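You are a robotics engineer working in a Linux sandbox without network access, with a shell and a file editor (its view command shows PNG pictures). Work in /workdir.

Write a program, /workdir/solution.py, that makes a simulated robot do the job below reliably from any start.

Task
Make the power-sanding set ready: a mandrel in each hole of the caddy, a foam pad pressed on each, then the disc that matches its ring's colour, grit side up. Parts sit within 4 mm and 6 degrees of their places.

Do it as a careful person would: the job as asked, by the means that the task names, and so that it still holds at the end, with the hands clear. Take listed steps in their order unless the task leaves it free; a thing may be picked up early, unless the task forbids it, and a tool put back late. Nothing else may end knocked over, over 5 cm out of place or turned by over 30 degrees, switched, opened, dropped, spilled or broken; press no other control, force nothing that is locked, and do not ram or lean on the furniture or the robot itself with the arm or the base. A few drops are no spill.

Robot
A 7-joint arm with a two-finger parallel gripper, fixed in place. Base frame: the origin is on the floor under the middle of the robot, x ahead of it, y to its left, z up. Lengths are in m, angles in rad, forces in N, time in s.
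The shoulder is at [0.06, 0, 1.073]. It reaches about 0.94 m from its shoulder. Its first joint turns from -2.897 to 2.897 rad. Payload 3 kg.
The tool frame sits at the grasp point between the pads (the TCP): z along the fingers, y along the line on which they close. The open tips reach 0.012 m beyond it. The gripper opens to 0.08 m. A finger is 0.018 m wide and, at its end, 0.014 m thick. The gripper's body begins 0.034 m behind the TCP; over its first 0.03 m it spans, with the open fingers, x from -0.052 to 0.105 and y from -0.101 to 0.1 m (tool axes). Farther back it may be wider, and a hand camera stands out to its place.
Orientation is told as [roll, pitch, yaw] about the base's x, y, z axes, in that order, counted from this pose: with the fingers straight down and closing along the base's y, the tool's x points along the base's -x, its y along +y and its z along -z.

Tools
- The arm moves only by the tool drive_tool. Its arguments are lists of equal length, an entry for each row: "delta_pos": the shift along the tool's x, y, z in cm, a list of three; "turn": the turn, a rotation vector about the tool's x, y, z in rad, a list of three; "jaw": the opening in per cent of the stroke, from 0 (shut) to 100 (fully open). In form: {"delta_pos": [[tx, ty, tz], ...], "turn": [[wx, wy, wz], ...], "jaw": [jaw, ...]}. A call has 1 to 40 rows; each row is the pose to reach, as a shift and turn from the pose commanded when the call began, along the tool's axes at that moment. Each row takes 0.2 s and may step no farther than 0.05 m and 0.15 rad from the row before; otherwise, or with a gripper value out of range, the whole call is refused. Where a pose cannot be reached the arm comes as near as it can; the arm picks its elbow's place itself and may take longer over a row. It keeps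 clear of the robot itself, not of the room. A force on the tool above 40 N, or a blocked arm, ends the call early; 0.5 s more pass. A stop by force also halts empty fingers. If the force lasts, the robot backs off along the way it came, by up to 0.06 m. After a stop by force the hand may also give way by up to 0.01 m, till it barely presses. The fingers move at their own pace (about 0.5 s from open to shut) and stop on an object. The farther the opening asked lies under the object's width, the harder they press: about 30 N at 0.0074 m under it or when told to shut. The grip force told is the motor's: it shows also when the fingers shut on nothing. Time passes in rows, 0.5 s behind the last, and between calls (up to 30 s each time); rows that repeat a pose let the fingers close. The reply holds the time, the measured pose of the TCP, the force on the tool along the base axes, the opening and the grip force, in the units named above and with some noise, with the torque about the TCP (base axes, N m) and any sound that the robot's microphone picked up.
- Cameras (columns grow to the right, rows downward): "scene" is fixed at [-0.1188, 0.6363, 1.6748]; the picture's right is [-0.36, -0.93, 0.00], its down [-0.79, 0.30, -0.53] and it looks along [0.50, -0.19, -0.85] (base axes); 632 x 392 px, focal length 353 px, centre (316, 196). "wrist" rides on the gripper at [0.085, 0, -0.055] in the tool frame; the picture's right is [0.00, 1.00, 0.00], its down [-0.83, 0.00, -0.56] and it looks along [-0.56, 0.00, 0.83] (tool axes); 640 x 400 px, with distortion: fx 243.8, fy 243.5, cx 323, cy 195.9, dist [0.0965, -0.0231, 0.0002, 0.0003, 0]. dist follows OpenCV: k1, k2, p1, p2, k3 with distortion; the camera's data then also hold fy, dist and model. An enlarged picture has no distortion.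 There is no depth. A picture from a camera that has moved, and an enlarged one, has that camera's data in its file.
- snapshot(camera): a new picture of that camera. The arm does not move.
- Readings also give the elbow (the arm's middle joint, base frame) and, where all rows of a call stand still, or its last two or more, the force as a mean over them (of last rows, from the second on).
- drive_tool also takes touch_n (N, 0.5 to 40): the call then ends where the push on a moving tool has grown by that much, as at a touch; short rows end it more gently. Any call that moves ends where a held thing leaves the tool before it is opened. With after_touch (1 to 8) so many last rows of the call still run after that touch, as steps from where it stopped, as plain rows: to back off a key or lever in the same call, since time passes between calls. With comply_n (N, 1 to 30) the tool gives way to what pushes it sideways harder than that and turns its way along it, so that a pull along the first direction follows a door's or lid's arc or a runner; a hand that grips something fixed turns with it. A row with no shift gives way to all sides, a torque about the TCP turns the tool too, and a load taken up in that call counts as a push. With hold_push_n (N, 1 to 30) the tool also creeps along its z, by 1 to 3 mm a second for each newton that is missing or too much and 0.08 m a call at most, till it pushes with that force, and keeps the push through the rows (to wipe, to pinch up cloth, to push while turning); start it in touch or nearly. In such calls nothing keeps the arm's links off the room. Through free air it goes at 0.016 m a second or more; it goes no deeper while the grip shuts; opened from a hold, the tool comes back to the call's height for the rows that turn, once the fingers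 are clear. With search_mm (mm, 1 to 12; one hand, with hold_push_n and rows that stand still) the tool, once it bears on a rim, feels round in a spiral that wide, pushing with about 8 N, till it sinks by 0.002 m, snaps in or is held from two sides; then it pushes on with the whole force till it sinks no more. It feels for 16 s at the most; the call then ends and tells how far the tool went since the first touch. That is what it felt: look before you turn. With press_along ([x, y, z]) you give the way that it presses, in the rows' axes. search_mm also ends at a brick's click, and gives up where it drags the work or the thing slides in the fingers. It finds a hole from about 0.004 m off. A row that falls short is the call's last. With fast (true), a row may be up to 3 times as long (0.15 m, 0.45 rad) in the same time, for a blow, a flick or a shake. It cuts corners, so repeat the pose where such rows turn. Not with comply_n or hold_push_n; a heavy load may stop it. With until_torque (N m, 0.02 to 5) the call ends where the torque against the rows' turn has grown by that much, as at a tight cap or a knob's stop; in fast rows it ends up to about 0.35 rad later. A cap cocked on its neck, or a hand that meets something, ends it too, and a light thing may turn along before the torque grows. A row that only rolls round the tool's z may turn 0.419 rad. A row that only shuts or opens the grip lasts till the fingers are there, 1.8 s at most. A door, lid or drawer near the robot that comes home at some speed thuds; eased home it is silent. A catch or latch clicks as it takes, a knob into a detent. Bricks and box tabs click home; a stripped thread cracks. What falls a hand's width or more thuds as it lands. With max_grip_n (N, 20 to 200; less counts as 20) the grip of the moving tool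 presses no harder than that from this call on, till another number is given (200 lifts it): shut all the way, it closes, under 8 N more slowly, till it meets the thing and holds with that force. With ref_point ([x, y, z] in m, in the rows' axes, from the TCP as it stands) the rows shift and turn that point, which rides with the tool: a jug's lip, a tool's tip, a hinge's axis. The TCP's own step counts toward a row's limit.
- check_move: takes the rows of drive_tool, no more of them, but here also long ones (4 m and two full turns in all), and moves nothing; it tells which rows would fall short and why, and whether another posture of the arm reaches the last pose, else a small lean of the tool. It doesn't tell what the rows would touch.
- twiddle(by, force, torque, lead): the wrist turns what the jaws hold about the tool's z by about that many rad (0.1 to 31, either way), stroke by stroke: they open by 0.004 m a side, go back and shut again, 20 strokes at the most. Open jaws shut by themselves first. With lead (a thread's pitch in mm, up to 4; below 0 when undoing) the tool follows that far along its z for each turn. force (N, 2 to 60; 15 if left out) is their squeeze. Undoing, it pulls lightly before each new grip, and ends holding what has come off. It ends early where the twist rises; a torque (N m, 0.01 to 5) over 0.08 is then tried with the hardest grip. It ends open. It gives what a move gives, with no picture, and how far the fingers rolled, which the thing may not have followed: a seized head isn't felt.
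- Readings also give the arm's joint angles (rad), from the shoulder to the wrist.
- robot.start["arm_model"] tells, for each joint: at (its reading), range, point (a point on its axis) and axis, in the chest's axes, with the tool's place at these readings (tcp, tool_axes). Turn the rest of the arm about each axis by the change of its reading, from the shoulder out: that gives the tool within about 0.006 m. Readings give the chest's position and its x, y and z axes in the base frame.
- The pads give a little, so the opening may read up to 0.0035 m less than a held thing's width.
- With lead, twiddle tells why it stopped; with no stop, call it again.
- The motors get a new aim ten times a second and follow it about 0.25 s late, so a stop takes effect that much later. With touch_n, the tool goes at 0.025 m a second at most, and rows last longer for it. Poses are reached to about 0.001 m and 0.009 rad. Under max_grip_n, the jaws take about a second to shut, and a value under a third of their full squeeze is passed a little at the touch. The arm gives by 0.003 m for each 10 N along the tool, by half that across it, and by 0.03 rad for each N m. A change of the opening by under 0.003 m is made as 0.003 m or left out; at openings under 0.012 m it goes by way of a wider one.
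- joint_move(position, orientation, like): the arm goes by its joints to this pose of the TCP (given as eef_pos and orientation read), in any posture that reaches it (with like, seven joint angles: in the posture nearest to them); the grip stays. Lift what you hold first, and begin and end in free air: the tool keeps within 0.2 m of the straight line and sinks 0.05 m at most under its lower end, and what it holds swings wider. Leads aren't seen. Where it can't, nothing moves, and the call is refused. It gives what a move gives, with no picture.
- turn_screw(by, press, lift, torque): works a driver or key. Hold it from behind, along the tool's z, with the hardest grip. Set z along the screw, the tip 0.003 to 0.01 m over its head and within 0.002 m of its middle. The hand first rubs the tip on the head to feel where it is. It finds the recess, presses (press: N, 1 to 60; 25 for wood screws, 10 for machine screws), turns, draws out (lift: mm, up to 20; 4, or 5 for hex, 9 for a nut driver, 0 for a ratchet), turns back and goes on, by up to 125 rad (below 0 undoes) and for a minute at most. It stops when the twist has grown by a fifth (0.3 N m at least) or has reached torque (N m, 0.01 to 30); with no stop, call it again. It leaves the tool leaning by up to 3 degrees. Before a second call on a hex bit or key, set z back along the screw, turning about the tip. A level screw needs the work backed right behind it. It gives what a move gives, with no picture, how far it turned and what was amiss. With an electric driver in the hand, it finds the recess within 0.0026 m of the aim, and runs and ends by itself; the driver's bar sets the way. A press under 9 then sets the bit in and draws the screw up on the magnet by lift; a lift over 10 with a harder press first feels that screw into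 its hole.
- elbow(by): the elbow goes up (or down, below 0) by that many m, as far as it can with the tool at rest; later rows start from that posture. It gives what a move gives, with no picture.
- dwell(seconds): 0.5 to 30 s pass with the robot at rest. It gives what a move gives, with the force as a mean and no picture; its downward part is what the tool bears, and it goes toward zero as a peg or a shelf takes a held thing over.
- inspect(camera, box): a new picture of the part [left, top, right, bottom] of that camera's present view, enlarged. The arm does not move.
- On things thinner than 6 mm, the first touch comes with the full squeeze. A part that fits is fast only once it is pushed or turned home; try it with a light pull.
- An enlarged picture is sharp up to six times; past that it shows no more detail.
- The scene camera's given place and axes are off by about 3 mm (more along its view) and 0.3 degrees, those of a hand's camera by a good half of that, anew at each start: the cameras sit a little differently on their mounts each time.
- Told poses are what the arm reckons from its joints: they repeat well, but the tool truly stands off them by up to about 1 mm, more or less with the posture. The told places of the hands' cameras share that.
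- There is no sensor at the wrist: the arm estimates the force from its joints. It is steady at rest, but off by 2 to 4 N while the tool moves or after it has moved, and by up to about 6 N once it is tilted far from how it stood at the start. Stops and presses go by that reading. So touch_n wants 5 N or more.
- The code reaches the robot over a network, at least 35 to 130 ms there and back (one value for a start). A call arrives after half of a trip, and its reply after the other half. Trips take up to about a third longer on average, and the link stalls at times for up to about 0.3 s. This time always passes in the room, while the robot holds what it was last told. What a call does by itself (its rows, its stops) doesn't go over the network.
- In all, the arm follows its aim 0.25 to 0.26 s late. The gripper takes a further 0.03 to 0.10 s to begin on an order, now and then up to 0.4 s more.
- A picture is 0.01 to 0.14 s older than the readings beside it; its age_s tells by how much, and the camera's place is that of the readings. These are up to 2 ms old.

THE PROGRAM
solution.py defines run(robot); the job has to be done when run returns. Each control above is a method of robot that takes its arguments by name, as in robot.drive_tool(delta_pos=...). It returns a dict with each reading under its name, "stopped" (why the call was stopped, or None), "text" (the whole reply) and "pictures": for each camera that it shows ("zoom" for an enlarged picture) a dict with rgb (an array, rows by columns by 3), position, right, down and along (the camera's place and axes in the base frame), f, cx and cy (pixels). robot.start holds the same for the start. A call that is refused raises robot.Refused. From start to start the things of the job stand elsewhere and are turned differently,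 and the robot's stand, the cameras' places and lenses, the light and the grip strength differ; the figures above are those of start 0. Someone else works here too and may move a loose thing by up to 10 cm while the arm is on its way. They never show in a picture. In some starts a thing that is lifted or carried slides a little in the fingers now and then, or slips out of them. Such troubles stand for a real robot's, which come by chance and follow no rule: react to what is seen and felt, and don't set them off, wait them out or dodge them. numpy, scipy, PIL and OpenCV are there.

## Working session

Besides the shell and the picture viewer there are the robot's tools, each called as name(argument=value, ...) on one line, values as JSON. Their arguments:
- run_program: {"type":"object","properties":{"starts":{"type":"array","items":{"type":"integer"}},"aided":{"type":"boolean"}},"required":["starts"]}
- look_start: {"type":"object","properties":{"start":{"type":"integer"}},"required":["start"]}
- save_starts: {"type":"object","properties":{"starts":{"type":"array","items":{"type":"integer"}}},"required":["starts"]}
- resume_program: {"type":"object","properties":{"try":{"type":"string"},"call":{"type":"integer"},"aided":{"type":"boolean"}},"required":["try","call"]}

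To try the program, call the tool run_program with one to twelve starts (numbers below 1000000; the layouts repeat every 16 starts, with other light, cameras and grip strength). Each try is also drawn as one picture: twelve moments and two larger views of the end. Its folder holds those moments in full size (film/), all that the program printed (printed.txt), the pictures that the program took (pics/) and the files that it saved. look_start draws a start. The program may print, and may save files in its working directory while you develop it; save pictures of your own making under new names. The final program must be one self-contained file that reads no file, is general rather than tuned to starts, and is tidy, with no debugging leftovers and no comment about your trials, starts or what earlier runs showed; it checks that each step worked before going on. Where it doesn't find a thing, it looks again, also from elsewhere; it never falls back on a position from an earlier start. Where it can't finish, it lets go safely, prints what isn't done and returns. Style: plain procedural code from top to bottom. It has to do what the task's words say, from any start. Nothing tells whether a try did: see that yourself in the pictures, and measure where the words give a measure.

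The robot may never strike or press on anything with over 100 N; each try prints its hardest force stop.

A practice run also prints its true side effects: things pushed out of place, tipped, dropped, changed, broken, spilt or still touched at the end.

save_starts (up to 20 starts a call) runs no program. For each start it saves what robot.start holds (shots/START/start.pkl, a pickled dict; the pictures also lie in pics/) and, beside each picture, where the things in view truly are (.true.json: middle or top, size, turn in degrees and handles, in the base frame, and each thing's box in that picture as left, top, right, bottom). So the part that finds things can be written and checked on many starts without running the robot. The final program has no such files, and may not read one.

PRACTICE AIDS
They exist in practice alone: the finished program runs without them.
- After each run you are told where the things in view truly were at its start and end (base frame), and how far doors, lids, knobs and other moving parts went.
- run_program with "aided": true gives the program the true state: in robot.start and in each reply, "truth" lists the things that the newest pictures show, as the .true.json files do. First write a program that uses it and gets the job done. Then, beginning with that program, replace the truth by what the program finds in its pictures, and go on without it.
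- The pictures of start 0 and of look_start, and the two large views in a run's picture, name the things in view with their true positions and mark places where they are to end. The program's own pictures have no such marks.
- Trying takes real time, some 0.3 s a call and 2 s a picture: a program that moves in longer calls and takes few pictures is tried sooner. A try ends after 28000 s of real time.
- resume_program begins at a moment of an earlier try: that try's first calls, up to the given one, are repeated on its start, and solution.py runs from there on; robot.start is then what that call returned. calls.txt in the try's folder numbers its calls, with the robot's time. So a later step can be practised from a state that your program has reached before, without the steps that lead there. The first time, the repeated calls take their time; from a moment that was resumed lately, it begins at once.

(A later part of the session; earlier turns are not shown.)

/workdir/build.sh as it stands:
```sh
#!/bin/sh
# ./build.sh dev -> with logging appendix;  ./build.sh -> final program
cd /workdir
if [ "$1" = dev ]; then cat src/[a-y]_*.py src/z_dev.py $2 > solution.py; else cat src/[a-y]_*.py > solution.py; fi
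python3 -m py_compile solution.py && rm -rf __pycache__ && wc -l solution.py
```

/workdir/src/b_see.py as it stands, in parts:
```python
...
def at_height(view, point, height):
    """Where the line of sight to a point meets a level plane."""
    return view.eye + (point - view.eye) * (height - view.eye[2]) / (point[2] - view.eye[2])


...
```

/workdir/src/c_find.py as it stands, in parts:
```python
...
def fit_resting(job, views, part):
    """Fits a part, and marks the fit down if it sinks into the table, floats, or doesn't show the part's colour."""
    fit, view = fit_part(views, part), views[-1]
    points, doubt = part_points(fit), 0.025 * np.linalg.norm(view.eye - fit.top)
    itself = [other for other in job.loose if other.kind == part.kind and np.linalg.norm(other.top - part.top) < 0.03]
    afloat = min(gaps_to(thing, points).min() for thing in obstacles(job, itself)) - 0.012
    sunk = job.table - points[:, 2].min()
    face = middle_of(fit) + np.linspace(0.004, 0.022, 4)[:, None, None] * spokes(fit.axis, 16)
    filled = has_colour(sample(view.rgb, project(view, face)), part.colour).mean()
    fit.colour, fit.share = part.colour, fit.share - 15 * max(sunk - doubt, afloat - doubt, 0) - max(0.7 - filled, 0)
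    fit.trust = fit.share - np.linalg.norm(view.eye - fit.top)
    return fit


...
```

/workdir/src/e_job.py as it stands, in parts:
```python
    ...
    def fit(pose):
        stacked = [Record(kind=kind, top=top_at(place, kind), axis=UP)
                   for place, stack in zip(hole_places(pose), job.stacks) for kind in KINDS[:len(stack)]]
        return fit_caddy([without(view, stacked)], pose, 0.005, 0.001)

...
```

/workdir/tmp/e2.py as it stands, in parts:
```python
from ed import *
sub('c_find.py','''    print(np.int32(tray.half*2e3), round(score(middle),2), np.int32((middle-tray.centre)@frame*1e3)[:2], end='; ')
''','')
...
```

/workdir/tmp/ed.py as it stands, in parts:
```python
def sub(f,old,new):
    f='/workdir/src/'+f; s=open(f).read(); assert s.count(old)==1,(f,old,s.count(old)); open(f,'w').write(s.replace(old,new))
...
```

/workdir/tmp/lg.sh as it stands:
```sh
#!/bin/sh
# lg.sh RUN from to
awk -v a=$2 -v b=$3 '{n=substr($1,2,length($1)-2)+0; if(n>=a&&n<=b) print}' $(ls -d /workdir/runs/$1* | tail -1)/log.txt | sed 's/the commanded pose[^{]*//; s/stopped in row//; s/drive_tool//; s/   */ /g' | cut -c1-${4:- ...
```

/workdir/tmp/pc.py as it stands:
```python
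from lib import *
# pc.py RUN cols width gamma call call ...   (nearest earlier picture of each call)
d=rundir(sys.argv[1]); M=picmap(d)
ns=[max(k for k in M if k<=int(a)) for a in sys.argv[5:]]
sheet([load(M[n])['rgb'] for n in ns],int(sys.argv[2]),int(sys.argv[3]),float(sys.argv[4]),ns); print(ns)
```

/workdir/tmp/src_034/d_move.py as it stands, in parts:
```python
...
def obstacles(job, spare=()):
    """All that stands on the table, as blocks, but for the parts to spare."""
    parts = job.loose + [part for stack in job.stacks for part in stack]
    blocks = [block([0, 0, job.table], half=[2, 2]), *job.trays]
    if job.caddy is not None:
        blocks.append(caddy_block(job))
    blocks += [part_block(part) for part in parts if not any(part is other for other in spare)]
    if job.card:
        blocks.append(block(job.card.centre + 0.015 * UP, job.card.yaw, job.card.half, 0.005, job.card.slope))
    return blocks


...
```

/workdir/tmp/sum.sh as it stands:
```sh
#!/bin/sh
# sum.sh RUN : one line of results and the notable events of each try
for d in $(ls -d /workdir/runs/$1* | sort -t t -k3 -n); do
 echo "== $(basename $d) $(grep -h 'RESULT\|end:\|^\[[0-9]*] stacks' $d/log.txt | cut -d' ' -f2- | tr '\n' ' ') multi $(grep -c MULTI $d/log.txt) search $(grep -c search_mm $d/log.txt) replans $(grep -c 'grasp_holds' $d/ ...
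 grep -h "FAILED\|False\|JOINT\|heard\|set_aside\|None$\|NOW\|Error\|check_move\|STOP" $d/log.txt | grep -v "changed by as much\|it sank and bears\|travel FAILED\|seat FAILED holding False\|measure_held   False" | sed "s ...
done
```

```bash
cd /workdir/tmp; cat > e3.py <<'EOF'
from ed import *
sub('c_find.py','''    fit.trust = fit.share - np.linalg.norm(view.eye - fit.top)
''','''    fit.top = at_height(view, fit.top, fit.top[2] + max(sunk, 0))
    fit.trust = fit.share - np.linalg.norm(view.eye - fit.top)
''')
sub('c_find.py','''"""Fits a part, and marks the fit down if it sinks into the table, floats, or doesn't show the part's colour."""''','''"""Fits a loose part, and marks the fit down if it sinks into the table, floats, or doesn't show the part's colour."""''')
sub('d_move.py','''    parts = job.loose + [part for stack in job.stacks for part in stack]
''','''    parts = [part for part in job.loose if part.share > 0.7] + [part for stack in job.stacks for part in stack]
''')
EOF
python3 e3.py; cat > bias.py <<'EOF'
import re,sys,glob,numpy as np
np.set_printoptions(precision=2,suppress=True)
D={}
for run in sys.argv[1:]:
    for f in sorted(glob.glob(f'/workdir/runs/{run}*/log.txt')):
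        for l in open(f):
            m=re.search(r'BIAS (\w+) (\S+) (\S+) (\S+) aim (\S+) (\S+) (\S+) lean (\S+)',l)
            if m: D.setdefault(m[1],[]).append([float(x) for x in m.groups()[1:]])
for k,v in D.items():
    v=np.array(v); ok=np.abs(v[:,:2]).max(1)<4
    for name,s in (('lean0',np.abs(v[:,6])<6),('lean+',v[:,6]>=6),('lean-',v[:,6]<=-6)):
        w=v[s&ok]
        if len(w): print(k,name,len(w),'mean',w.mean(0),'sd',w.std(0)[:6])
EOF
python3 bias.py 026 030 034; grep -h RESULT ../runs/02[6-9]*/log.txt ../runs/03*/log.txt | cut -d' ' -f3-
```

```text
mandrel lean0 28 mean [-0.14 -0.06 -0.57  0.1  -0.17  0.18 -0.04] sd [0.23 0.35 0.28 0.37 0.36 0.26]
mandrel lean+ 5 mean [-0.07  0.16 -0.48  0.15 -0.2  -0.03 16.  ] sd [0.26 0.24 0.18 0.19 0.34 0.12]
mandrel lean- 2 mean [ -0.15  -0.27  -0.49  -0.24  -0.17   0.14 -14.  ] sd [0.19 0.19 0.06 0.28 0.46 0.05]
pad lean0 16 mean [-0.26 -0.25  0.56  0.2  -0.18 -0.39 -0.25] sd [0.59 0.36 0.38 0.48 0.49 0.13]
pad lean+ 12 mean [-0.48 -0.01  0.68  0.05 -0.04 -0.45 14.17] sd [0.46 0.54 0.31 0.44 0.34 0.18]
pad lean- 7 mean [ -0.65   0.16   0.49  -0.03  -0.21  -0.33 -14.29] sd [0.69 0.43 0.15 0.35 0.39 0.14]
disc lean0 22 mean [-0.53  0.05 -0.44 -0.08 -0.08  0.16  0.32] sd [0.41 0.48 0.21 0.89 0.67 0.26]
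disc lean+ 4 mean [-0.49  0.02 -0.41  0.24 -1.26  0.04 22.75] sd [0.26 0.4  0.36 0.46 0.58 0.29]
disc lean- 4 mean [ -0.52   0.08  -0.38   0.28   0.3    0.47 -15.25] sd [0.36 0.43 0.32 0.51 0.67 0.19]
121 133 112 ??2 011 01? worst 2.7 mm 0 deg
012 012 111 ??1 101 00? worst 2.3 mm 0 deg
122 122 0?2 021 001 10? worst 2.4 mm 0 deg
?01 001 122 112 1?1 12? worst 2.3 mm 0 deg
111 011 011 ??? 1?? 1?? worst 1.4 mm 0 deg
012 122 11? ??2 111 02? worst 2.1 mm 0 deg
012 1?? ??? ?01 111 1?? worst 1.9 mm 0 deg
131 122 233 0?1 ?21 02? worst 3.2 mm 0 deg
12? 01? 1?? 1?? ??? 11? worst 2.0 mm 0 deg
01? 0?1 1?? ?22 12? 0?? worst 2.0 mm 0 deg
10? ?02 011 ??? ??? 0?? worst 2.4 mm 0 deg
??? 012 ??? 111 ?7? 12? worst 7.1 mm 0 deg
132 0?2 112 ?11 111 02? worst 2.5 mm 0 deg
001 012 ?12 023 001 12? worst 3.2 mm 0 deg
111 011 0?1 ?11 132 11? worst 3.2 mm 0 deg
001 122 112 111 122 ??? worst 2.5 mm 0 deg
1?1 112 011 111 022 ?1? worst 2.2 mm 0 deg
101 011 111 1?1 111 11? worst 1.5 mm 0 deg
112 121 122 111 122 111 worst 2.5 mm 0 deg
?32 1?? 22? 001 111 221 worst 2.8 mm 180 deg
?22 143 ??? 132 121 0?? worst 3.7 mm 0 deg
1?1 ?2? 111 011 11? 11? worst 1.5 mm 0 deg
```

```bash
cd /workdir; ./build.sh dev
```

```text
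1613 solution.py
```

run_program(starts=[208,209,210,211,212,213,214,215,216,217,218,219], aided=true)

```text
start 208: the program ran to its end; ended at 867 s after 747 calls; force stops 0; side effects: none; picture: runs/035_start208/film.png
truly, at the start (base frame, m): mandrel caddy middle [0.469, 0.53, 0.758], turned -45.0 degrees; foam pad middle [0.464, 0.301, 0.751], turned -124.0 degrees; abrasive disc middle [0.755, 0.39, 0.76], turned -45.0 degrees; sanding mandrel middle [0.307, 0.619, 0.772], turned -126.0 degrees; foam pad middle [0.594, 0.229, 0.755], turned -45.0 degrees; abrasive disc middle [0.643, 0.395, 0.76], turned -45.0 degrees; foam pad middle [0.652, 0.171, 0.755], turned -45.0 degrees; abrasive disc middle [0.813, 0.332, 0.76], turned -45.0 degrees; sanding mandrel middle [0.258, 0.49, 0.763], turned -148.0 degrees; foam pad middle [0.535, 0.266, 0.755], turned 130.0 degrees; abrasive disc middle [0.759, 0.279, 0.76], turned -45.0 degrees; sanding mandrel middle [0.269, 0.784, 0.772], turned -50.0 degrees; foam pad middle [0.648, 0.283, 0.755], turned -45.0 degrees; abrasive disc middle [0.701, 0.337, 0.76], turned -45.0 degrees; sanding mandrel middle [0.397, 0.824, 0.763], turned -150.0 degrees; foam pad middle [0.723, 0.135, 0.746], turned -178.0 degrees
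truly, at the end (base frame, m): mandrel caddy middle [0.469, 0.531, 0.758], turned -45.0 degrees; sanding mandrel middle [0.564, 0.513, 0.776], turned -7.0 degrees; foam pad middle [0.509, 0.568, 0.805], turned -96.0 degrees; abrasive disc middle [0.453, 0.627, 0.814], turned -38.0 degrees; sanding mandrel middle [0.508, 0.569, 0.776], turned -141.0 degrees; foam pad middle [0.443, 0.504, 0.805], turned -20.0 degrees; abrasive disc middle [0.509, 0.569, 0.814], turned -45.0 degrees; sanding mandrel middle [0.443, 0.504, 0.776], turned -130.0 degrees; foam pad middle [0.5, 0.448, 0.805], turned -14.0 degrees; abrasive disc middle [0.565, 0.514, 0.814], turned -37.0 degrees; sanding mandrel middle [0.386, 0.56, 0.776], turned -158.0 degrees; foam pad middle [0.565, 0.513, 0.805], turned 157.0 degrees; abrasive disc middle [0.386, 0.562, 0.813], turned -15.0 degrees; sanding mandrel middle [0.451, 0.626, 0.776], turned -72.0 degrees; foam pad middle [0.386, 0.563, 0.805], turned 36.0 degrees; abrasive disc middle [0.443, 0.504, 0.813], turned -52.0 degrees

start 209: the program ran to its end; ended at 754 s after 724 calls; force stops 0; side effects: none; picture: runs/035_start209/film.png
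truly, at the start (base frame, m): mandrel caddy middle [0.43, 0.32, 0.758], turned -45.0 degrees; sanding mandrel middle [0.285, 0.557, 0.772], turned -155.0 degrees; foam pad middle [0.549, 0.171, 0.755], turned 5.0 degrees; abrasive disc middle [0.72, 0.214, 0.76], turned -45.0 degrees; sanding mandrel middle [0.182, 0.418, 0.772], turned -165.0 degrees; foam pad middle [0.52, 0.019, 0.755], turned -169.0 degrees; abrasive disc middle [0.608, 0.218, 0.76], turned -45.0 degrees; sanding mandrel middle [0.103, 0.603, 0.763], turned -69.0 degrees; foam pad middle [0.624, -0.1, 0.746], turned -41.0 degrees; abrasive disc middle [0.778, 0.156, 0.76], turned -45.0 degrees; sanding mandrel middle [0.326, 0.484, 0.772], turned -59.0 degrees; foam pad middle [0.419, 0.13, 0.746], turned -59.0 degrees; abrasive disc middle [0.724, 0.102, 0.76], turned -45.0 degrees; sanding mandrel middle [0.184, 0.647, 0.763], turned -152.0 degrees; foam pad middle [0.612, 0.106, 0.755], turned -45.0 degrees; abrasive disc middle [0.666, 0.16, 0.76], turned -45.0 degrees
truly, at the end (base frame, m): mandrel caddy middle [0.43, 0.32, 0.758], turned -45.0 degrees; sanding mandrel middle [0.468, 0.358, 0.776], turned 158.0 degrees; foam pad middle [0.469, 0.359, 0.805], turned 26.0 degrees; abrasive disc middle [0.413, 0.414, 0.814], turned -14.0 degrees; sanding mandrel middle [0.412, 0.414, 0.776], turned 173.0 degrees; foam pad middle [0.404, 0.294, 0.805], turned -109.0 degrees; abrasive disc middle [0.47, 0.358, 0.814], turned -30.0 degrees; sanding mandrel middle [0.403, 0.293, 0.776], turned -137.0 degrees; foam pad middle [0.526, 0.301, 0.805], turned 11.0 degrees; abrasive disc middle [0.526, 0.302, 0.813], turned -15.0 degrees; sanding mandrel middle [0.525, 0.301, 0.776], turned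 -90.0 degrees; foam pad middle [0.461, 0.237, 0.805], turned 1.0 degrees; abrasive disc middle [0.347, 0.35, 0.814], turned -30.0 degrees; sanding mandrel middle [0.347, 0.35, 0.776], turned -176.0 degrees; foam pad middle [0.347, 0.35, 0.805], turned 7.0 degrees; abrasive disc middle [0.404, 0.294, 0.814], turned -30.0 degrees

start 210: the program ran to its end; ended at 861 s after 761 calls; force stops 0; side effects: none; picture: runs/035_start210/film.png
truly, at the start (base frame, m): mandrel caddy middle [0.514, 0.403, 0.758], turned 45.0 degrees; sanding mandrel middle [0.203, 0.636, 0.763], turned 25.0 degrees; foam pad middle [0.526, 0.169, 0.746], turned 57.0 degrees; abrasive disc middle [0.826, 0.249, 0.76], turned -45.0 degrees; sanding mandrel middle [0.225, 0.436, 0.763], turned 73.0 degrees; foam pad middle [0.676, 0.057, 0.755], turned 22.0 degrees; abrasive disc middle [0.714, 0.253, 0.76], turned -45.0 degrees; sanding mandrel middle [0.326, 0.746, 0.763], turned -84.0 degrees; foam pad middle [0.726, -0.047, 0.752], turned 26.0 degrees; abrasive disc middle [0.884, 0.191, 0.76], turned -45.0 degrees; sanding mandrel middle [0.331, 0.345, 0.763], turned -37.0 degrees; foam pad middle [0.597, 0.202, 0.754], turned -142.0 degrees; abrasive disc middle [0.83, 0.138, 0.76], turned -45.0 degrees; sanding mandrel middle [0.376, 0.656, 0.772], turned -45.0 degrees; foam pad middle [0.718, 0.142, 0.755], turned -45.0 degrees; abrasive disc middle [0.772, 0.195, 0.76], turned -45.0 degrees
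truly, at the end (base frame, m): mandrel caddy middle [0.514, 0.403, 0.758], turned 45.0 degrees; sanding mandrel middle [0.391, 0.879, 0.763], turned -73.0 degrees; foam pad middle [0.476, 0.441, 0.805], turned 100.0 degrees; abrasive disc middle [0.826, 0.249, 0.76], turned -45.0 degrees; sanding mandrel middle [0.476, 0.441, 0.776], turned 44.0 degrees; foam pad middle [0.676, 0.057, 0.755], turned 22.0 degrees; abrasive disc middle [0.476, 0.442, 0.814], turned -37.0 degrees; sanding mandrel middle [0.485, 0.32, 0.776], turned -128.0 degrees; foam pad middle [0.541, 0.375, 0.805], turned 82.0 degrees; abrasive disc middle [0.533, 0.498, 0.813], turned -37.0 degrees; sanding mandrel middle [0.533, 0.497, 0.776], turned -45.0 degrees; foam pad middle [0.597, 0.432, 0.805], turned -125.0 degrees; abrasive disc middle [0.484, 0.321, 0.814], turned -22.0 degrees; sanding mandrel middle [0.541, 0.376, 0.776], turned -106.0 degrees; foam pad middle [0.484, 0.321, 0.805], turned -42.0 degrees; abrasive disc middle [0.541, 0.375, 0.814], turned -31.0 degrees
Not done: the red ring lacks its mandrel, pad, disc.

start 211: the program ran to its end; ended at 829 s after 722 calls; force stops 0; side effects: none; picture: runs/035_start211/film.png
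truly, at the start (base frame, m): mandrel caddy middle [0.417, 0.497, 0.758], turned 46.0 degrees; sanding mandrel middle [0.061, 0.686, 0.763], turned 163.0 degrees; foam pad middle [0.501, 0.252, 0.755], turned -45.0 degrees; abrasive disc middle [0.72, 0.355, 0.76], turned -45.0 degrees; sanding mandrel middle [0.237, 0.538, 0.772], turned 13.0 degrees; foam pad middle [0.522, 0.16, 0.755], turned 17.0 degrees; abrasive disc middle [0.608, 0.359, 0.76], turned -45.0 degrees; sanding mandrel middle [0.138, 0.758, 0.763], turned -31.0 degrees; foam pad middle [0.844, 0.257, 0.746], turned 39.0 degrees; abrasive disc middle [0.778, 0.297, 0.76], turned -45.0 degrees; sanding mandrel middle [0.206, 0.454, 0.763], turned -61.0 degrees; foam pad middle [0.602, 0.101, 0.755], turned -98.0 degrees; abrasive disc middle [0.724, 0.243, 0.76], turned -45.0 degrees; sanding mandrel middle [0.267, 0.814, 0.772], turned 108.0 degrees; foam pad middle [0.612, 0.247, 0.755], turned -45.0 degrees; abrasive disc middle [0.666, 0.301, 0.76], turned -45.0 degrees
truly, at the end (base frame, m): mandrel caddy middle [0.417, 0.497, 0.758], turned 46.0 degrees; sanding mandrel middle [0.39, 0.414, 0.776], turned 125.0 degrees; foam pad middle [0.499, 0.529, 0.805], turned -27.0 degrees; abrasive disc middle [0.322, 0.478, 0.814], turned -45.0 degrees; sanding mandrel middle [0.378, 0.535, 0.776], turned -17.0 degrees; foam pad middle [0.445, 0.473, 0.805], turned 55.0 degrees; abrasive disc middle [0.377, 0.533, 0.813], turned -44.0 degrees; sanding mandrel middle [0.323, 0.477, 0.776], turned -61.0 degrees; foam pad middle [0.433, 0.592, 0.805], turned 77.0 degrees; abrasive disc middle [0.433, 0.592, 0.814], turned -7.0 degrees; sanding mandrel middle [0.445, 0.472, 0.776], turned -62.0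 degrees; foam pad middle [0.39, 0.415, 0.805], turned -74.0 degrees; abrasive disc middle [0.39, 0.415, 0.814], turned -38.0 degrees; sanding mandrel middle [0.434, 0.593, 0.776], turned 85.0 degrees; foam pad middle [0.378, 0.534, 0.805], turned -15.0 degrees; abrasive disc middle [0.443, 0.473, 0.813], turned -23.0 degrees

start 212: the program ran to its end; ended at 773 s after 724 calls; force stops 0; side effects: none; picture: runs/035_start212/film.png
truly, at the start (base frame, m): mandrel caddy middle [0.479, 0.303, 0.758], turned 140.0 degrees; sanding mandrel middle [0.314, 0.728, 0.763], turned -10.0 degrees; foam pad middle [0.569, 0.103, 0.754], turned 38.0 degrees; abrasive disc middle [0.826, 0.249, 0.76], turned -45.0 degrees; sanding mandrel middle [0.387, 0.509, 0.772], turned 156.0 degrees; foam pad middle [0.665, 0.088, 0.755], turned -45.0 degrees; abrasive disc middle [0.714, 0.253, 0.76], turned -45.0 degrees; sanding mandrel middle [0.257, 0.649, 0.763], turned -58.0 degrees; foam pad middle [0.724, -0.066, 0.746], turned 150.0 degrees; abrasive disc middle [0.884, 0.191, 0.76], turned -45.0 degrees; sanding mandrel middle [0.175, 0.488, 0.763], turned -70.0 degrees; foam pad middle [0.684, 0.0, 0.755], turned -51.0 degrees; abrasive disc middle [0.83, 0.138, 0.76], turned -45.0 degrees; sanding mandrel middle [0.398, 0.669, 0.772], turned -44.0 degrees; foam pad middle [0.718, 0.142, 0.755], turned -45.0 degrees; abrasive disc middle [0.772, 0.195, 0.76], turned -45.0 degrees
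truly, at the end (base frame, m): mandrel caddy middle [0.479, 0.303, 0.758], turned 140.0 degrees; sanding mandrel middle [0.384, 0.313, 0.776], turned -39.0 degrees; foam pad middle [0.504, 0.332, 0.805], turned 104.0 degrees; abrasive disc middle [0.507, 0.211, 0.813], turned -75.0 degrees; sanding mandrel middle [0.565, 0.281, 0.776], turned 125.0 degrees; foam pad middle [0.442, 0.385, 0.805], turned 8.0 degrees; abrasive disc middle [0.444, 0.263, 0.814], turned -45.0 degrees; sanding mandrel middle [0.445, 0.262, 0.776], turned -73.0 degrees; foam pad middle [0.565, 0.281, 0.805], turned -173.0 degrees; abrasive disc middle [0.383, 0.313, 0.814], turned -76.0 degrees; sanding mandrel middle [0.443, 0.384, 0.776], turned -115.0 degrees; foam pad middle [0.383, 0.314, 0.805], turned 8.0 degrees; abrasive disc middle [0.566, 0.28, 0.814], turned -30.0 degrees; sanding mandrel middle [0.506, 0.21, 0.776], turned -83.0 degrees; foam pad middle [0.506, 0.212, 0.805], turned -22.0 degrees; abrasive disc middle [0.503, 0.333, 0.813], turned -15.0 degrees

start 213: the program ran to its end; ended at 778 s after 735 calls; force stops 0; side effects: none; picture: runs/035_start213/film.png
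truly, at the start (base frame, m): mandrel caddy middle [0.394, 0.279, 0.758], turned -149.0 degrees; sanding mandrel middle [0.091, 0.592, 0.763], turned 165.0 degrees; foam pad middle [0.498, 0.053, 0.755], turned 70.0 degrees; abrasive disc middle [0.739, 0.199, 0.76], turned -47.0 degrees; sanding mandrel middle [0.092, 0.474, 0.772], turned 119.0 degrees; foam pad middle [0.594, -0.019, 0.755], turned 36.0 degrees; abrasive disc middle [0.627, 0.208, 0.76], turned -47.0 degrees; sanding mandrel middle [0.169, 0.667, 0.763], turned -49.0 degrees; foam pad middle [0.651, -0.075, 0.751], turned -109.0 degrees; abrasive disc middle [0.794, 0.139, 0.76], turned -47.0 degrees; sanding mandrel middle [0.275, 0.478, 0.772], turned -49.0 degrees; foam pad middle [0.572, 0.156, 0.755], turned -47.0 degrees; abrasive disc middle [0.739, 0.087, 0.76], turned -47.0 degrees; sanding mandrel middle [0.239, 0.577, 0.772], turned -105.0 degrees; foam pad middle [0.627, 0.096, 0.755], turned -47.0 degrees; abrasive disc middle [0.683, 0.148, 0.76], turned -47.0 degrees
truly, at the end (base frame, m): mandrel caddy middle [0.394, 0.279, 0.758], turned -149.0 degrees; sanding mandrel middle [0.491, 0.275, 0.776], turned 147.0 degrees; foam pad middle [0.423, 0.234, 0.805], turned 124.0 degrees; abrasive disc middle [0.493, 0.274, 0.814], turned -24.0 degrees; sanding mandrel middle [0.355, 0.192, 0.776], turned 59.0 degrees; foam pad middle [0.354, 0.192, 0.805], turned 66.0 degrees; abrasive disc middle [0.424, 0.234, 0.814], turned -40.0 degrees; sanding mandrel middle [0.443, 0.354, 0.776], turned -87.0 degrees; foam pad middle [0.444, 0.354, 0.805], turned -55.0 degrees; abrasive disc middle [0.354, 0.192, 0.813], turned -25.0 degrees; sanding mandrel middle [0.375, 0.312, 0.776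], turned -69.0 degrees; foam pad middle [0.375, 0.313, 0.805], turned -15.0 degrees; abrasive disc middle [0.443, 0.354, 0.814], turned -9.0 degrees; sanding mandrel middle [0.306, 0.27, 0.776], turned -127.0 degrees; foam pad middle [0.306, 0.271, 0.805], turned -24.0 degrees; abrasive disc middle [0.375, 0.313, 0.814], turned -41.0 degrees

start 214: the program ran to its end; ended at 817 s after 742 calls; force stops 0; side effects: none; picture: runs/035_start214/film.png
truly, at the start (base frame, m): mandrel caddy middle [0.304, 0.454, 0.758], turned -127.0 degrees; sanding mandrel middle [0.059, 0.768, 0.763], turned 154.0 degrees; foam pad middle [0.412, 0.245, 0.755], turned -3.0 degrees; abrasive disc middle [0.649, 0.359, 0.76], turned -44.0 degrees; sanding mandrel middle [0.08, 0.539, 0.772], turned 144.0 degrees; foam pad middle [0.486, 0.181, 0.755], turned -16.0 degrees; abrasive disc middle [0.537, 0.361, 0.76], turned -44.0 degrees; sanding mandrel middle [0.122, 0.678, 0.772], turned -47.0 degrees; foam pad middle [0.541, 0.11, 0.755], turned -158.0 degrees; abrasive disc middle [0.708, 0.302, 0.76], turned -44.0 degrees; sanding mandrel middle [0.184, 0.612, 0.772], turned -47.0 degrees; foam pad middle [0.485, 0.306, 0.755], turned -44.0 degrees; abrasive disc middle [0.655, 0.247, 0.76], turned -44.0 degrees; sanding mandrel middle [0.16, 0.854, 0.763], turned 115.0 degrees; foam pad middle [0.544, 0.249, 0.755], turned -44.0 degrees; abrasive disc middle [0.596, 0.304, 0.76], turned -44.0 degrees
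truly, at the end (base frame, m): mandrel caddy middle [0.304, 0.454, 0.758], turned -127.0 degrees; sanding mandrel middle [0.3, 0.358, 0.776], turned 123.0 degrees; foam pad middle [0.395, 0.486, 0.805], turned 22.0 degrees; abrasive disc middle [0.395, 0.486, 0.814], turned -36.0 degrees; sanding mandrel middle [0.348, 0.422, 0.776], turned 115.0 degrees; foam pad middle [0.348, 0.423, 0.805], turned 15.0 degrees; abrasive disc middle [0.348, 0.424, 0.814], turned -36.0 degrees; sanding mandrel middle [0.226, 0.413, 0.776], turned -71.0 degrees; foam pad middle [0.3, 0.359, 0.805], turned -121.0 degrees; abrasive disc middle [0.3, 0.358, 0.813], turned -13.0 degrees; sanding mandrel middle [0.273, 0.477, 0.776], turned -92.0 degrees; foam pad middle [0.321, 0.544, 0.805], turned -23.0 degrees; abrasive disc middle [0.321, 0.543, 0.814], turned -20.0 degrees; sanding mandrel middle [0.321, 0.541, 0.776], turned 55.0 degrees; foam pad middle [0.273, 0.478, 0.805], turned -37.0 degrees; abrasive disc middle [0.273, 0.478, 0.814], turned -36.0 degrees

start 215: the program ran to its end; ended at 792 s after 725 calls; force stops 0; side effects: none; picture: runs/035_start215/film.png
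truly, at the start (base frame, m): mandrel caddy middle [0.389, 0.352, 0.758], turned -46.0 degrees; sanding mandrel middle [0.112, 0.521, 0.772], turned -52.0 degrees; foam pad middle [0.433, 0.12, 0.755], turned 49.0 degrees; abrasive disc middle [0.684, 0.249, 0.76], turned -45.0 degrees; sanding mandrel middle [0.16, 0.394, 0.772], turned 11.0 degrees; foam pad middle [0.536, 0.077, 0.755], turned 76.0 degrees; abrasive disc middle [0.573, 0.253, 0.76], turned -45.0 degrees; sanding mandrel middle [0.021, 0.567, 0.763], turned -30.0 degrees; foam pad middle [0.633, -0.021, 0.746], turned 52.0 degrees; abrasive disc middle [0.742, 0.191, 0.76], turned -45.0 degrees; sanding mandrel middle [0.293, 0.513, 0.772], turned -33.0 degrees; foam pad middle [0.519, 0.2, 0.755], turned -45.0 degrees; abrasive disc middle [0.689, 0.137, 0.76], turned -45.0 degrees; sanding mandrel middle [0.149, 0.691, 0.763], turned -27.0 degrees; foam pad middle [0.69, 0.037, 0.746], turned 130.0 degrees; abrasive disc middle [0.631, 0.195, 0.76], turned -45.0 degrees
truly, at the end (base frame, m): mandrel caddy middle [0.389, 0.352, 0.758], turned -46.0 degrees; sanding mandrel middle [0.306, 0.383, 0.776], turned -81.0 degrees; foam pad middle [0.428, 0.391, 0.805], turned 82.0 degrees; abrasive disc middle [0.371, 0.446, 0.814], turned -45.0 degrees; sanding mandrel middle [0.428, 0.39, 0.776], turned -11.0 degrees; foam pad middle [0.306, 0.384, 0.805], turned 108.0 degrees; abrasive disc middle [0.428, 0.39, 0.814], turned -52.0 degrees; sanding mandrel middle [0.362, 0.326, 0.776], turned -75.0 degrees; foam pad middle [0.371, 0.446, 0.805], turned 107.0 degrees; abrasive disc middle [0.483, 0.333, 0.814], turned -14.0 degrees; sanding mandrel middle [0.372, 0.447, 0.776], turned -49.0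 degrees; foam pad middle [0.483, 0.333, 0.805], turned -23.0 degrees; abrasive disc middle [0.305, 0.384, 0.814], turned -38.0 degrees; sanding mandrel middle [0.418, 0.268, 0.776], turned -72.0 degrees; foam pad middle [0.361, 0.326, 0.805], turned 166.0 degrees; abrasive disc middle [0.361, 0.325, 0.814], turned -7.0 degrees

start 216: the program ran to its end; ended at 871 s after 765 calls; force stops 0; side effects: none; picture: runs/035_start216/film.png
truly, at the start (base frame, m): mandrel caddy middle [0.546, 0.291, 0.758], turned -126.0 degrees; sanding mandrel middle [0.272, 0.401, 0.772], turned 2.0 degrees; foam pad middle [0.553, 0.075, 0.755], turned 133.0 degrees; abrasive disc middle [0.82, 0.185, 0.76], turned -45.0 degrees; sanding mandrel middle [0.124, 0.474, 0.763], turned -140.0 degrees; foam pad middle [0.63, 0.018, 0.755], turned -92.0 degrees; abrasive disc middle [0.709, 0.189, 0.76], turned -45.0 degrees; sanding mandrel middle [0.225, 0.551, 0.763], turned 73.0 degrees; foam pad middle [0.732, -0.088, 0.753], turned -48.0 degrees; abrasive disc middle [0.878, 0.126, 0.76], turned -45.0 degrees; sanding mandrel middle [0.367, 0.348, 0.757], turned -150.0 degrees; foam pad middle [0.655, 0.136, 0.755], turned -45.0 degrees; abrasive disc middle [0.824, 0.073, 0.76], turned -45.0 degrees; sanding mandrel middle [0.347, 0.664, 0.763], turned 136.0 degrees; foam pad middle [0.713, 0.077, 0.755], turned -45.0 degrees; abrasive disc middle [0.766, 0.131, 0.76], turned -45.0 degrees
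truly, at the end (base frame, m): mandrel caddy middle [0.546, 0.291, 0.758], turned -126.0 degrees; sanding mandrel middle [0.636, 0.324, 0.776], turned -29.0 degrees; foam pad middle [0.563, 0.378, 0.805], turned 178.0 degrees; abrasive disc middle [0.638, 0.325, 0.814], turned -31.0 degrees; sanding mandrel middle [0.543, 0.195, 0.776], turned 160.0 degrees; foam pad middle [0.544, 0.195, 0.805], turned -47.0 degrees; abrasive disc middle [0.591, 0.26, 0.814], turned -31.0 degrees; sanding mandrel middle [0.59, 0.259, 0.776], turned 27.0 degrees; foam pad middle [0.516, 0.314, 0.805], turned 21.0 degrees; abrasive disc middle [0.545, 0.194, 0.813], turned -52.0 degrees; sanding mandrel middle [0.468, 0.249, 0.776], turned 171.0 degrees; foam pad middle [0.638, 0.325, 0.805], turned -31.0 degrees; abrasive disc middle [0.563, 0.378, 0.814], turned -22.0 degrees; sanding mandrel middle [0.515, 0.313, 0.776], turned 101.0 degrees; foam pad middle [0.591, 0.261, 0.805], turned -23.0 degrees; abrasive disc middle [0.516, 0.314, 0.813], turned -25.0 degrees

start 217: the program ran to its end; ended at 844 s after 744 calls; force stops 4, the hardest at 51 N; side effects: none; picture: runs/035_start217/film.png
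truly, at the start (base frame, m): mandrel caddy middle [0.49, 0.395, 0.758], turned -44.0 degrees; sanding mandrel middle [0.182, 0.598, 0.772], turned -33.0 degrees; foam pad middle [0.562, 0.194, 0.755], turned 172.0 degrees; abrasive disc middle [0.791, 0.284, 0.76], turned -45.0 degrees; sanding mandrel middle [0.262, 0.42, 0.763], turned 9.0 degrees; foam pad middle [0.634, 0.138, 0.755], turned 20.0 degrees; abrasive disc middle [0.679, 0.288, 0.76], turned -45.0 degrees; sanding mandrel middle [0.229, 0.681, 0.757], turned -118.0 degrees; foam pad middle [0.693, 0.014, 0.755], turned 177.0 degrees; abrasive disc middle [0.849, 0.226, 0.76], turned -45.0 degrees; sanding mandrel middle [0.385, 0.54, 0.772], turned 41.0 degrees; foam pad middle [0.625, 0.235, 0.755], turned -45.0 degrees; abrasive disc middle [0.795, 0.173, 0.76], turned -45.0 degrees; sanding mandrel middle [0.305, 0.762, 0.763], turned -88.0 degrees; foam pad middle [0.75, 0.071, 0.755], turned -37.0 degrees; abrasive disc middle [0.737, 0.231, 0.76], turned -45.0 degrees
truly, at the end (base frame, m): mandrel caddy middle [0.49, 0.395, 0.758], turned -44.0 degrees; sanding mandrel middle [0.464, 0.368, 0.776], turned -72.0 degrees; foam pad middle [0.527, 0.435, 0.805], turned -168.0 degrees; abrasive disc middle [0.469, 0.49, 0.814], turned -15.0 degrees; sanding mandrel middle [0.406, 0.423, 0.776], turned -7.0 degrees; foam pad middle [0.521, 0.311, 0.805], turned 48.0 degrees; abrasive disc middle [0.527, 0.434, 0.814], turned -45.0 degrees; sanding mandrel middle [0.47, 0.489, 0.776], turned -36.0 degrees; foam pad middle [0.407, 0.422, 0.805], turned -122.0 degrees; abrasive disc middle [0.585, 0.377, 0.814], turned -45.0 degrees; sanding mandrel middle [0.585, 0.378, 0.776], turned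 18.0 degrees; foam pad middle [0.469, 0.49, 0.805], turned -45.0 degrees; abrasive disc middle [0.407, 0.422, 0.814], turned -30.0 degrees; sanding mandrel middle [0.528, 0.434, 0.776], turned -155.0 degrees; foam pad middle [0.464, 0.369, 0.805], turned -73.0 degrees; abrasive disc middle [0.463, 0.369, 0.814], turned -14.0 degrees

start 218: the program ran to its end; ended at 810 s after 731 calls; force stops 0; side effects: none; picture: runs/035_start218/film.png
truly, at the start (base frame, m): mandrel caddy middle [0.341, 0.383, 0.758], turned -57.0 degrees; sanding mandrel middle [0.054, 0.642, 0.763], turned 161.0 degrees; foam pad middle [0.389, 0.171, 0.755], turned -132.0 degrees; abrasive disc middle [0.649, 0.284, 0.76], turned -45.0 degrees; sanding mandrel middle [0.082, 0.448, 0.763], turned 134.0 degrees; foam pad middle [0.472, 0.111, 0.755], turned 9.0 degrees; abrasive disc middle [0.537, 0.288, 0.76], turned -45.0 degrees; sanding mandrel middle [0.229, 0.713, 0.772], turned 85.0 degrees; foam pad middle [0.495, 0.228, 0.755], turned -139.0 degrees; abrasive disc middle [0.707, 0.226, 0.76], turned -45.0 degrees; sanding mandrel middle [0.026, 0.515, 0.763], turned -2.0 degrees; foam pad middle [0.568, -0.022, 0.746], turned -90.0 degrees; abrasive disc middle [0.653, 0.173, 0.76], turned -45.0 degrees; sanding mandrel middle [0.167, 0.77, 0.763], turned -106.0 degrees; foam pad middle [0.573, 0.147, 0.755], turned 33.0 degrees; abrasive disc middle [0.595, 0.231, 0.76], turned -45.0 degrees
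truly, at the end (base frame, m): mandrel caddy middle [0.341, 0.383, 0.758], turned -57.0 degrees; sanding mandrel middle [0.31, 0.362, 0.776], turned 123.0 degrees; foam pad middle [0.43, 0.347, 0.805], turned -113.0 degrees; abrasive disc middle [0.341, 0.478, 0.814], turned -8.0 degrees; sanding mandrel middle [0.43, 0.346, 0.776], turned 88.0 degrees; abrasive disc middle [0.387, 0.414, 0.814], turned 21.0 degrees; sanding mandrel middle [0.342, 0.479, 0.776], turned 70.0 degrees; foam pad middle [0.386, 0.414, 0.805], turned -117.0 degrees; abrasive disc middle [0.429, 0.347, 0.814], turned 15.0 degrees; sanding mandrel middle [0.265, 0.429, 0.776], turned -55.0 degrees; foam pad middle [0.341, 0.48, 0.805], turned -21.0 degrees; abrasive disc middle [0.264, 0.429, 0.814], turned -8.0 degrees; sanding mandrel middle [0.353, 0.295, 0.776], turned -136.0 degrees; foam pad middle [0.309, 0.363, 0.805], turned 62.0 degrees; abrasive disc middle [0.309, 0.363, 0.814], turned -7.0 degrees; foam pad middle [0.353, 0.296, 0.805], turned -105.0 degrees

start 219: the program ran to its end; ended at 813 s after 738 calls; force stops 0; side effects: none; picture: runs/035_start219/film.png
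truly, at the start (base frame, m): mandrel caddy middle [0.355, 0.405, 0.758], turned -54.0 degrees; sanding mandrel middle [0.034, 0.626, 0.763], turned 42.0 degrees; foam pad middle [0.437, 0.184, 0.755], turned -47.0 degrees; abrasive disc middle [0.659, 0.281, 0.76], turned -47.0 degrees; sanding mandrel middle [0.109, 0.486, 0.772], turned 26.0 degrees; foam pad middle [0.488, 0.037, 0.752], turned -49.0 degrees; abrasive disc middle [0.548, 0.288, 0.76], turned -47.0 degrees; sanding mandrel middle [0.085, 0.72, 0.763], turned 148.0 degrees; foam pad middle [0.488, 0.246, 0.755], turned 14.0 degrees; abrasive disc middle [0.716, 0.221, 0.76], turned -47.0 degrees; sanding mandrel middle [0.203, 0.568, 0.772], turned -45.0 degrees; foam pad middle [0.361, 0.169, 0.752], turned -143.0 degrees; abrasive disc middle [0.66, 0.169, 0.76], turned -47.0 degrees; sanding mandrel middle [0.199, 0.692, 0.772], turned -45.0 degrees; foam pad middle [0.549, 0.177, 0.755], turned -47.0 degrees; abrasive disc middle [0.604, 0.229, 0.76], turned -47.0 degrees
truly, at the end (base frame, m): mandrel caddy middle [0.355, 0.405, 0.758], turned -54.0 degrees; sanding mandrel middle [0.323, 0.384, 0.776], turned -33.0 degrees; foam pad middle [0.276, 0.448, 0.805], turned -33.0 degrees; abrasive disc middle [0.352, 0.503, 0.814], turned -9.0 degrees; sanding mandrel middle [0.445, 0.372, 0.776], turned -12.0 degrees; foam pad middle [0.351, 0.503, 0.805], turned -1.0 degrees; abrasive disc middle [0.397, 0.437, 0.814], turned -24.0 degrees; sanding mandrel middle [0.37, 0.318, 0.776], turned 112.0 degrees; foam pad middle [0.445, 0.373, 0.805], turned 35.0 degrees; abrasive disc middle [0.445, 0.373, 0.814], turned -24.0 degrees; sanding mandrel middle [0.398, 0.437, 0.776], turned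 -67.0 degrees; foam pad middle [0.398, 0.438, 0.805], turned -97.0 degrees; abrasive disc middle [0.276, 0.448, 0.814], turned -2.0 degrees; sanding mandrel middle [0.277, 0.448, 0.776], turned -36.0 degrees; foam pad middle [0.322, 0.385, 0.805], turned -30.0 degrees; abrasive disc middle [0.322, 0.385, 0.814], turned -17.0 degrees
```

```bash
cd /workdir/tmp; ./sum.sh 035 170 14
```

```text
== 035_start208 stacks [3, 3, 3, 3, 3, 3] end: clock 867.2 cpu 55 RESULT 0?3 122 012 121 111 11? worst 2.7 mm 0 deg  multi 8 search 0 replans 2
[221] remeasure False black 1 views share 0.92 at [412.3, 536.0, 826.1] tilt 34.2 
[308] STOP row 4: the held thing left the tool; {} [0.4642, 0.3018, 0.7603] 0.0322
== 035_start209 stacks [3, 3, 3, 3, 3, 3] end: clock 754.3 cpu 42 RESULT 1?2 012 111 111 011 ?1? worst 1.9 mm 0 deg  multi 12 search 0 replans 0
[44] remeasure False black 1 views share 0.59 at [129.1, 349.8, 762.7] tilt 109.9 
== 035_start210 stacks [0, 3, 3, 3, 3, 3] end: clock 861.0 cpu 79 RESULT ??? 001 1?1 112 011 ?1? worst 1.6 mm 0 deg  multi 7 search 0 replans 1
[44] remeasure False black 1 views share 0.55 at [939.5, -140.9, 776.0] tilt 135.1 
[48] remeasure False black 1 views share 0.60 at [868.1, -211.7, 777.3] tilt 136.4 
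[185] STOP drive_tool {'heard': 'thud, thud, thud'} [0.2038, 0.637, 0.814] 0.0677
[186] remeasure False black 3 views share 0.00 at [204.3, 636.2, 786.3] tilt 0.2 
[186] reach_for False share 0.00 q [1.1, 0.7, 0.2, 1.8, -0.2, 0.7, -0.6]
[264] remeasure False black 1 views share 0.94 at [455.7, 343.8, 825.5] tilt 43.0 
[269] remeasure False black 1 views share 0.54 at [940.6, -140.9, 774.9] tilt 135.5 
[732] remeasure False black 1 views share 0.59 at [939.5, -140.2, 776.7] tilt 135.1 
== 035_start211 stacks [3, 3, 3, 3, 3, 3] end: clock 829.3 cpu 45 RESULT 0?1 112 111 222 223 ?1? worst 2.8 mm 0 deg  multi 13 search 0 replans 0
[283] STOP row 4: the held thing left the tool; {} [0.5015, 0.2522, 0.7627] 0.0347
[321] STOP row 4: the held thing left the tool; {} [0.6117, 0.2471, 0.7643] 0.034
[360] STOP row 4: the held thing left the tool; {} [0.5206, 0.1577, 0.7635] 0.0356
[401] STOP row 4: the held thing left the tool; {} [0.6693, 0.1879, 0.7641] 0.034
[440] STOP row 4: the held thing left the tool; {} [0.6023, 0.099, 0.764] 0.0353
[441] STOP row 2: the held thing left the tool; {} [0.6023, 0.0989, 0.764] 0.0355
== 035_start212 stacks [3, 3, 3, 3, 3, 3] end: clock 772.6 cpu 42 RESULT 022 1?1 111 002 ?11 11? worst 1.8 mm 0 deg  multi 12 search 0 replans 0
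[390] remeasure False orange 1 views share 0.55 at [546.0, 329.9, 753.2] tilt 146.0 
== 035_start213 stacks [3, 3, 3, 3, 3, 3] end: clock 777.6 cpu 49 RESULT 1?3 ?23 211 121 122 01? worst 2.7 mm 0 deg  multi 12 search 0 replans 0
[44] remeasure False black 1 views share 0.55 at [132.5, 345.9, 761.9] tilt 109.9 
[395] plan_grasp pad orange at [460.5, 211.4, 765.9] tilt 72.3 -> None
[395] reach_for False share 0.62 q [0.9, -0.0, -0.5, 2.5, -0.0, 0.6, -0.6]
[402] remeasure False orange 2 views share 0.91 at [422.9, 204.5, 836.5] tilt 9.4 
[402] reach_for False share 0.91 q [0.9, -0.2, -0.4, 2.6, -0.1, 0.7, -0.7]
== 035_start214 stacks [3, 3, 3, 3, 3, 3] end: clock 817.1 cpu 46 RESULT ?11 123 121 132 111 0?? worst 3.3 mm 0 deg  multi 16 search 0 replans 0
[704] press False
== 035_start215 stacks [3, 3, 3, 3, 3, 3] end: clock 792.2 cpu 50 RESULT 022 111 ?11 011 111 1?? worst 1.7 mm 0 deg  multi 8 search 0 replans 0
[48] remeasure False black 2 views share 0.59 at [750.1, -222.9, 763.7] tilt 114.5 
[48] reach_for False share 0.59 q [0.4, 0.8, -0.8, 2.0, -0.4, -0.1, -2.0]
== 035_start216 stacks [3, 3, 3, 3, 3, 3] end: clock 871.1 cpu 52 RESULT 122 022 112 ?11 011 0?? worst 2.4 mm 0 deg  multi 22 search 0 replans 0
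[113] JOINT_MOVE [0.607, 0.147, -0.051, 1.693, 0.007, 1.524, -0.003]
[497] STOP row 6: the held thing left the tool; {} [0.7478, 0.1658, 0.8192] 0.0456
== 035_start217 stacks [3, 3, 3, 3, 3, 3] end: clock 843.4 cpu 45 RESULT 011 111 0?1 022 112 ?1? worst 1.6 mm 0 deg  multi 7 search 0 replans 1
[92] follow_caddy False share 0.00 moved 259.0
[174] remeasure False black 1 views share 0.92 at [529.5, 439.1, 792.0] tilt 39.2 ERR [-4.4, -7.1, -2.2] truetilt 0
[478] STOP row 16: the force on the tool passed its limit at 40 N (the readings are from after the stop); the {} [0.0684, 0.7734, 0.8808] 0.068
[480] STOP row 3: the force on the tool passed its limit at 40 N (the readings are from after the stop); the c {} [0.0687, 0.7749, 0.8797] 0.068
[482] STOP row 2: the force on the tool passed its limit at 40 N (the readings are from after the stop); the c {} [0.0702, 0.7761, 0.8794] 0.068
[484] STOP row 2: the force on the tool passed its limit at 51 N (the readings are from after the stop); the c {} [0.0748, 0.7801, 0.8829] 0.068
[488] remeasure False white 1 views share 0.53 at [59.7, 843.5, 769.0] tilt 31.0 
== 035_start218 stacks [3, 3, 3, 3, 3, 3] end: clock 810.4 cpu 45 RESULT 122 ?22 122 112 111 0?? worst 2.3 mm 0 deg  multi 9 search 0 replans 0
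[395] remeasure False orange 2 views share 0.53 at [354.9, 238.0, 782.2] tilt 60.7 
[395] reach_for False share 0.53 q [0.0, -0.2, 0.8, 2.9, -0.4, 0.4, -0.9]
[473] JOINT_MOVE [0.682, 0.145, 0.113, 1.696, -0.01, 1.52, 0.01]
== 035_start219 stacks [3, 3, 3, 3, 3, 3] end: clock 813.2 cpu 48 RESULT ?22 112 111 111 233 1?? worst 3.3 mm 0 deg  multi 16 search 0 replans 1
[248] STOP row 4: the held thing left the tool; {} [0.4871, 0.0351, 0.7643] 0.0359
[289] STOP row 3: the held thing left the tool; {} [0.3606, 0.1662, 0.7635] 0.0343
[328] STOP row 4: the held thing left the tool; {} [0.4878, 0.2429, 0.7653] 0.0343
[368] STOP row 4: the held thing left the tool; {} [0.4379, 0.1825, 0.7637] 0.0367
[438] remeasure False orange 1 views share 0.53 at [480.8, 320.0, 775.1] tilt 141.4 
```

```bash
cd /workdir/tmp; ./lg.sh 035_start210 30 50; ./lg.sh 035_start210 172 200; ./lg.sh 035_start210 236 285;  python3 pc.py 035_start210 4 400 .8 34 36 38 40 180 181 184 186 189 193 266 269
```

```text
[39] follow_caddy True share 0.99 moved 0.7
[39] survey loose [8, 6, 6] stacks [0, 0, 0, 0, 0, 0] trays 5
[44] remeasure False black 1 views share 0.55 at [939.5, -140.9, 776.0] tilt 135.1 
[48] remeasure False black 1 views share 0.60 at [868.1, -211.7, 777.3] tilt 136.4 
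[174] STOP 5: the force on the tool changed by as much as was asked; {} [0.4772, 0.4412, 0.7963] 0.0354
[174] lower_mandrel True off [0.1, 0.7, -0.5]
[177] is_seated BIAS mandrel -0.14 -0.04 -0.44 aim 0.15 -0.42 0.04 lean -0
[177] is_seated True hole 1 share 0.96 off [0.5, -0.0, -0.4] tilt 0.0 ERR [1.5, -0.6, -1.1] truetilt 0
[181] remeasure True black 1 views share 0.92 at [204.3, 636.2, 786.3] tilt 0.2 ERR [1.4, 0.1, -0.2] truetilt 0
[181] plan_grasp mandrel black at [204.3, 636.2, 786.3] tilt 0.2 -> lean 0 yaw 43 gap 31.0 stretch 0.571 cost 0.10
[184] remeasure True black 2 views share 0.94 at [204.3, 636.2, 786.3] tilt 0.2 ERR [1.2, 0.1, -0.2] truetilt 0
[185] STOP {'heard': 'thud, thud, thud'} [0.2038, 0.637, 0.814] 0.0677
[186] remeasure False black 3 views share 0.00 at [204.3, 636.2, 786.3] tilt 0.2 
[186] reach_for False share 0.00 q [1.1, 0.7, 0.2, 1.8, -0.2, 0.7, -0.6]
[190] remeasure True black 1 views share 0.91 at [327.4, 745.9, 786.3] tilt 0.1 ERR [1.4, -0.1, -0.2] truetilt 0
[190] plan_grasp mandrel black at [327.4, 745.9, 786.3] tilt 0.1 -> lean 10 yaw 65 gap 23.0 stretch 0.696 cost 0.34
[193] remeasure True black 2 views share 0.93 at [327.6, 745.8, 786.3] tilt 0.4 ERR [1.4, -0.2, -0.2] truetilt 0
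[195] remeasure True black 3 views share 0.96 at [327.7, 745.7, 786.6] tilt 0.1 ERR [1.6, -0.3, 0.1] truetilt 0
[198] reach_for True share 0.96 q [1.0, 1.2, 0.3, 1.0, -0.2, 0.9, -1.1]
[244] look_round loose [0, 6, 6]
[260] follow_caddy True share 0.92 moved 0.3
[260] survey loose [2, 6, 6] stacks [0, 1, 1, 1, 1, 1] trays 5
[264] remeasure False black 1 views share 0.94 at [455.7, 343.8, 825.5] tilt 43.0 
[269] remeasure False black 1 views share 0.54 at [940.6, -140.9, 774.9] tilt 135.5 
[280] look_round loose [0, 6, 6]
[284] remeasure True orange 1 views share 0.91 at [597.2, 202.1, 759.9] tilt 19.3 ERR [1.5, -1.3, 0.3] truetilt 20
[284] plan_grasp pad orange at [597.2, 202.1, 759.9] tilt 19.3 -> lean 18 yaw 136 gap 6.9 stretch 0.515 cost 0.77
[33, 36, 36, 39, 180, 181, 184, 186, 189, 193, 264, 269]
```

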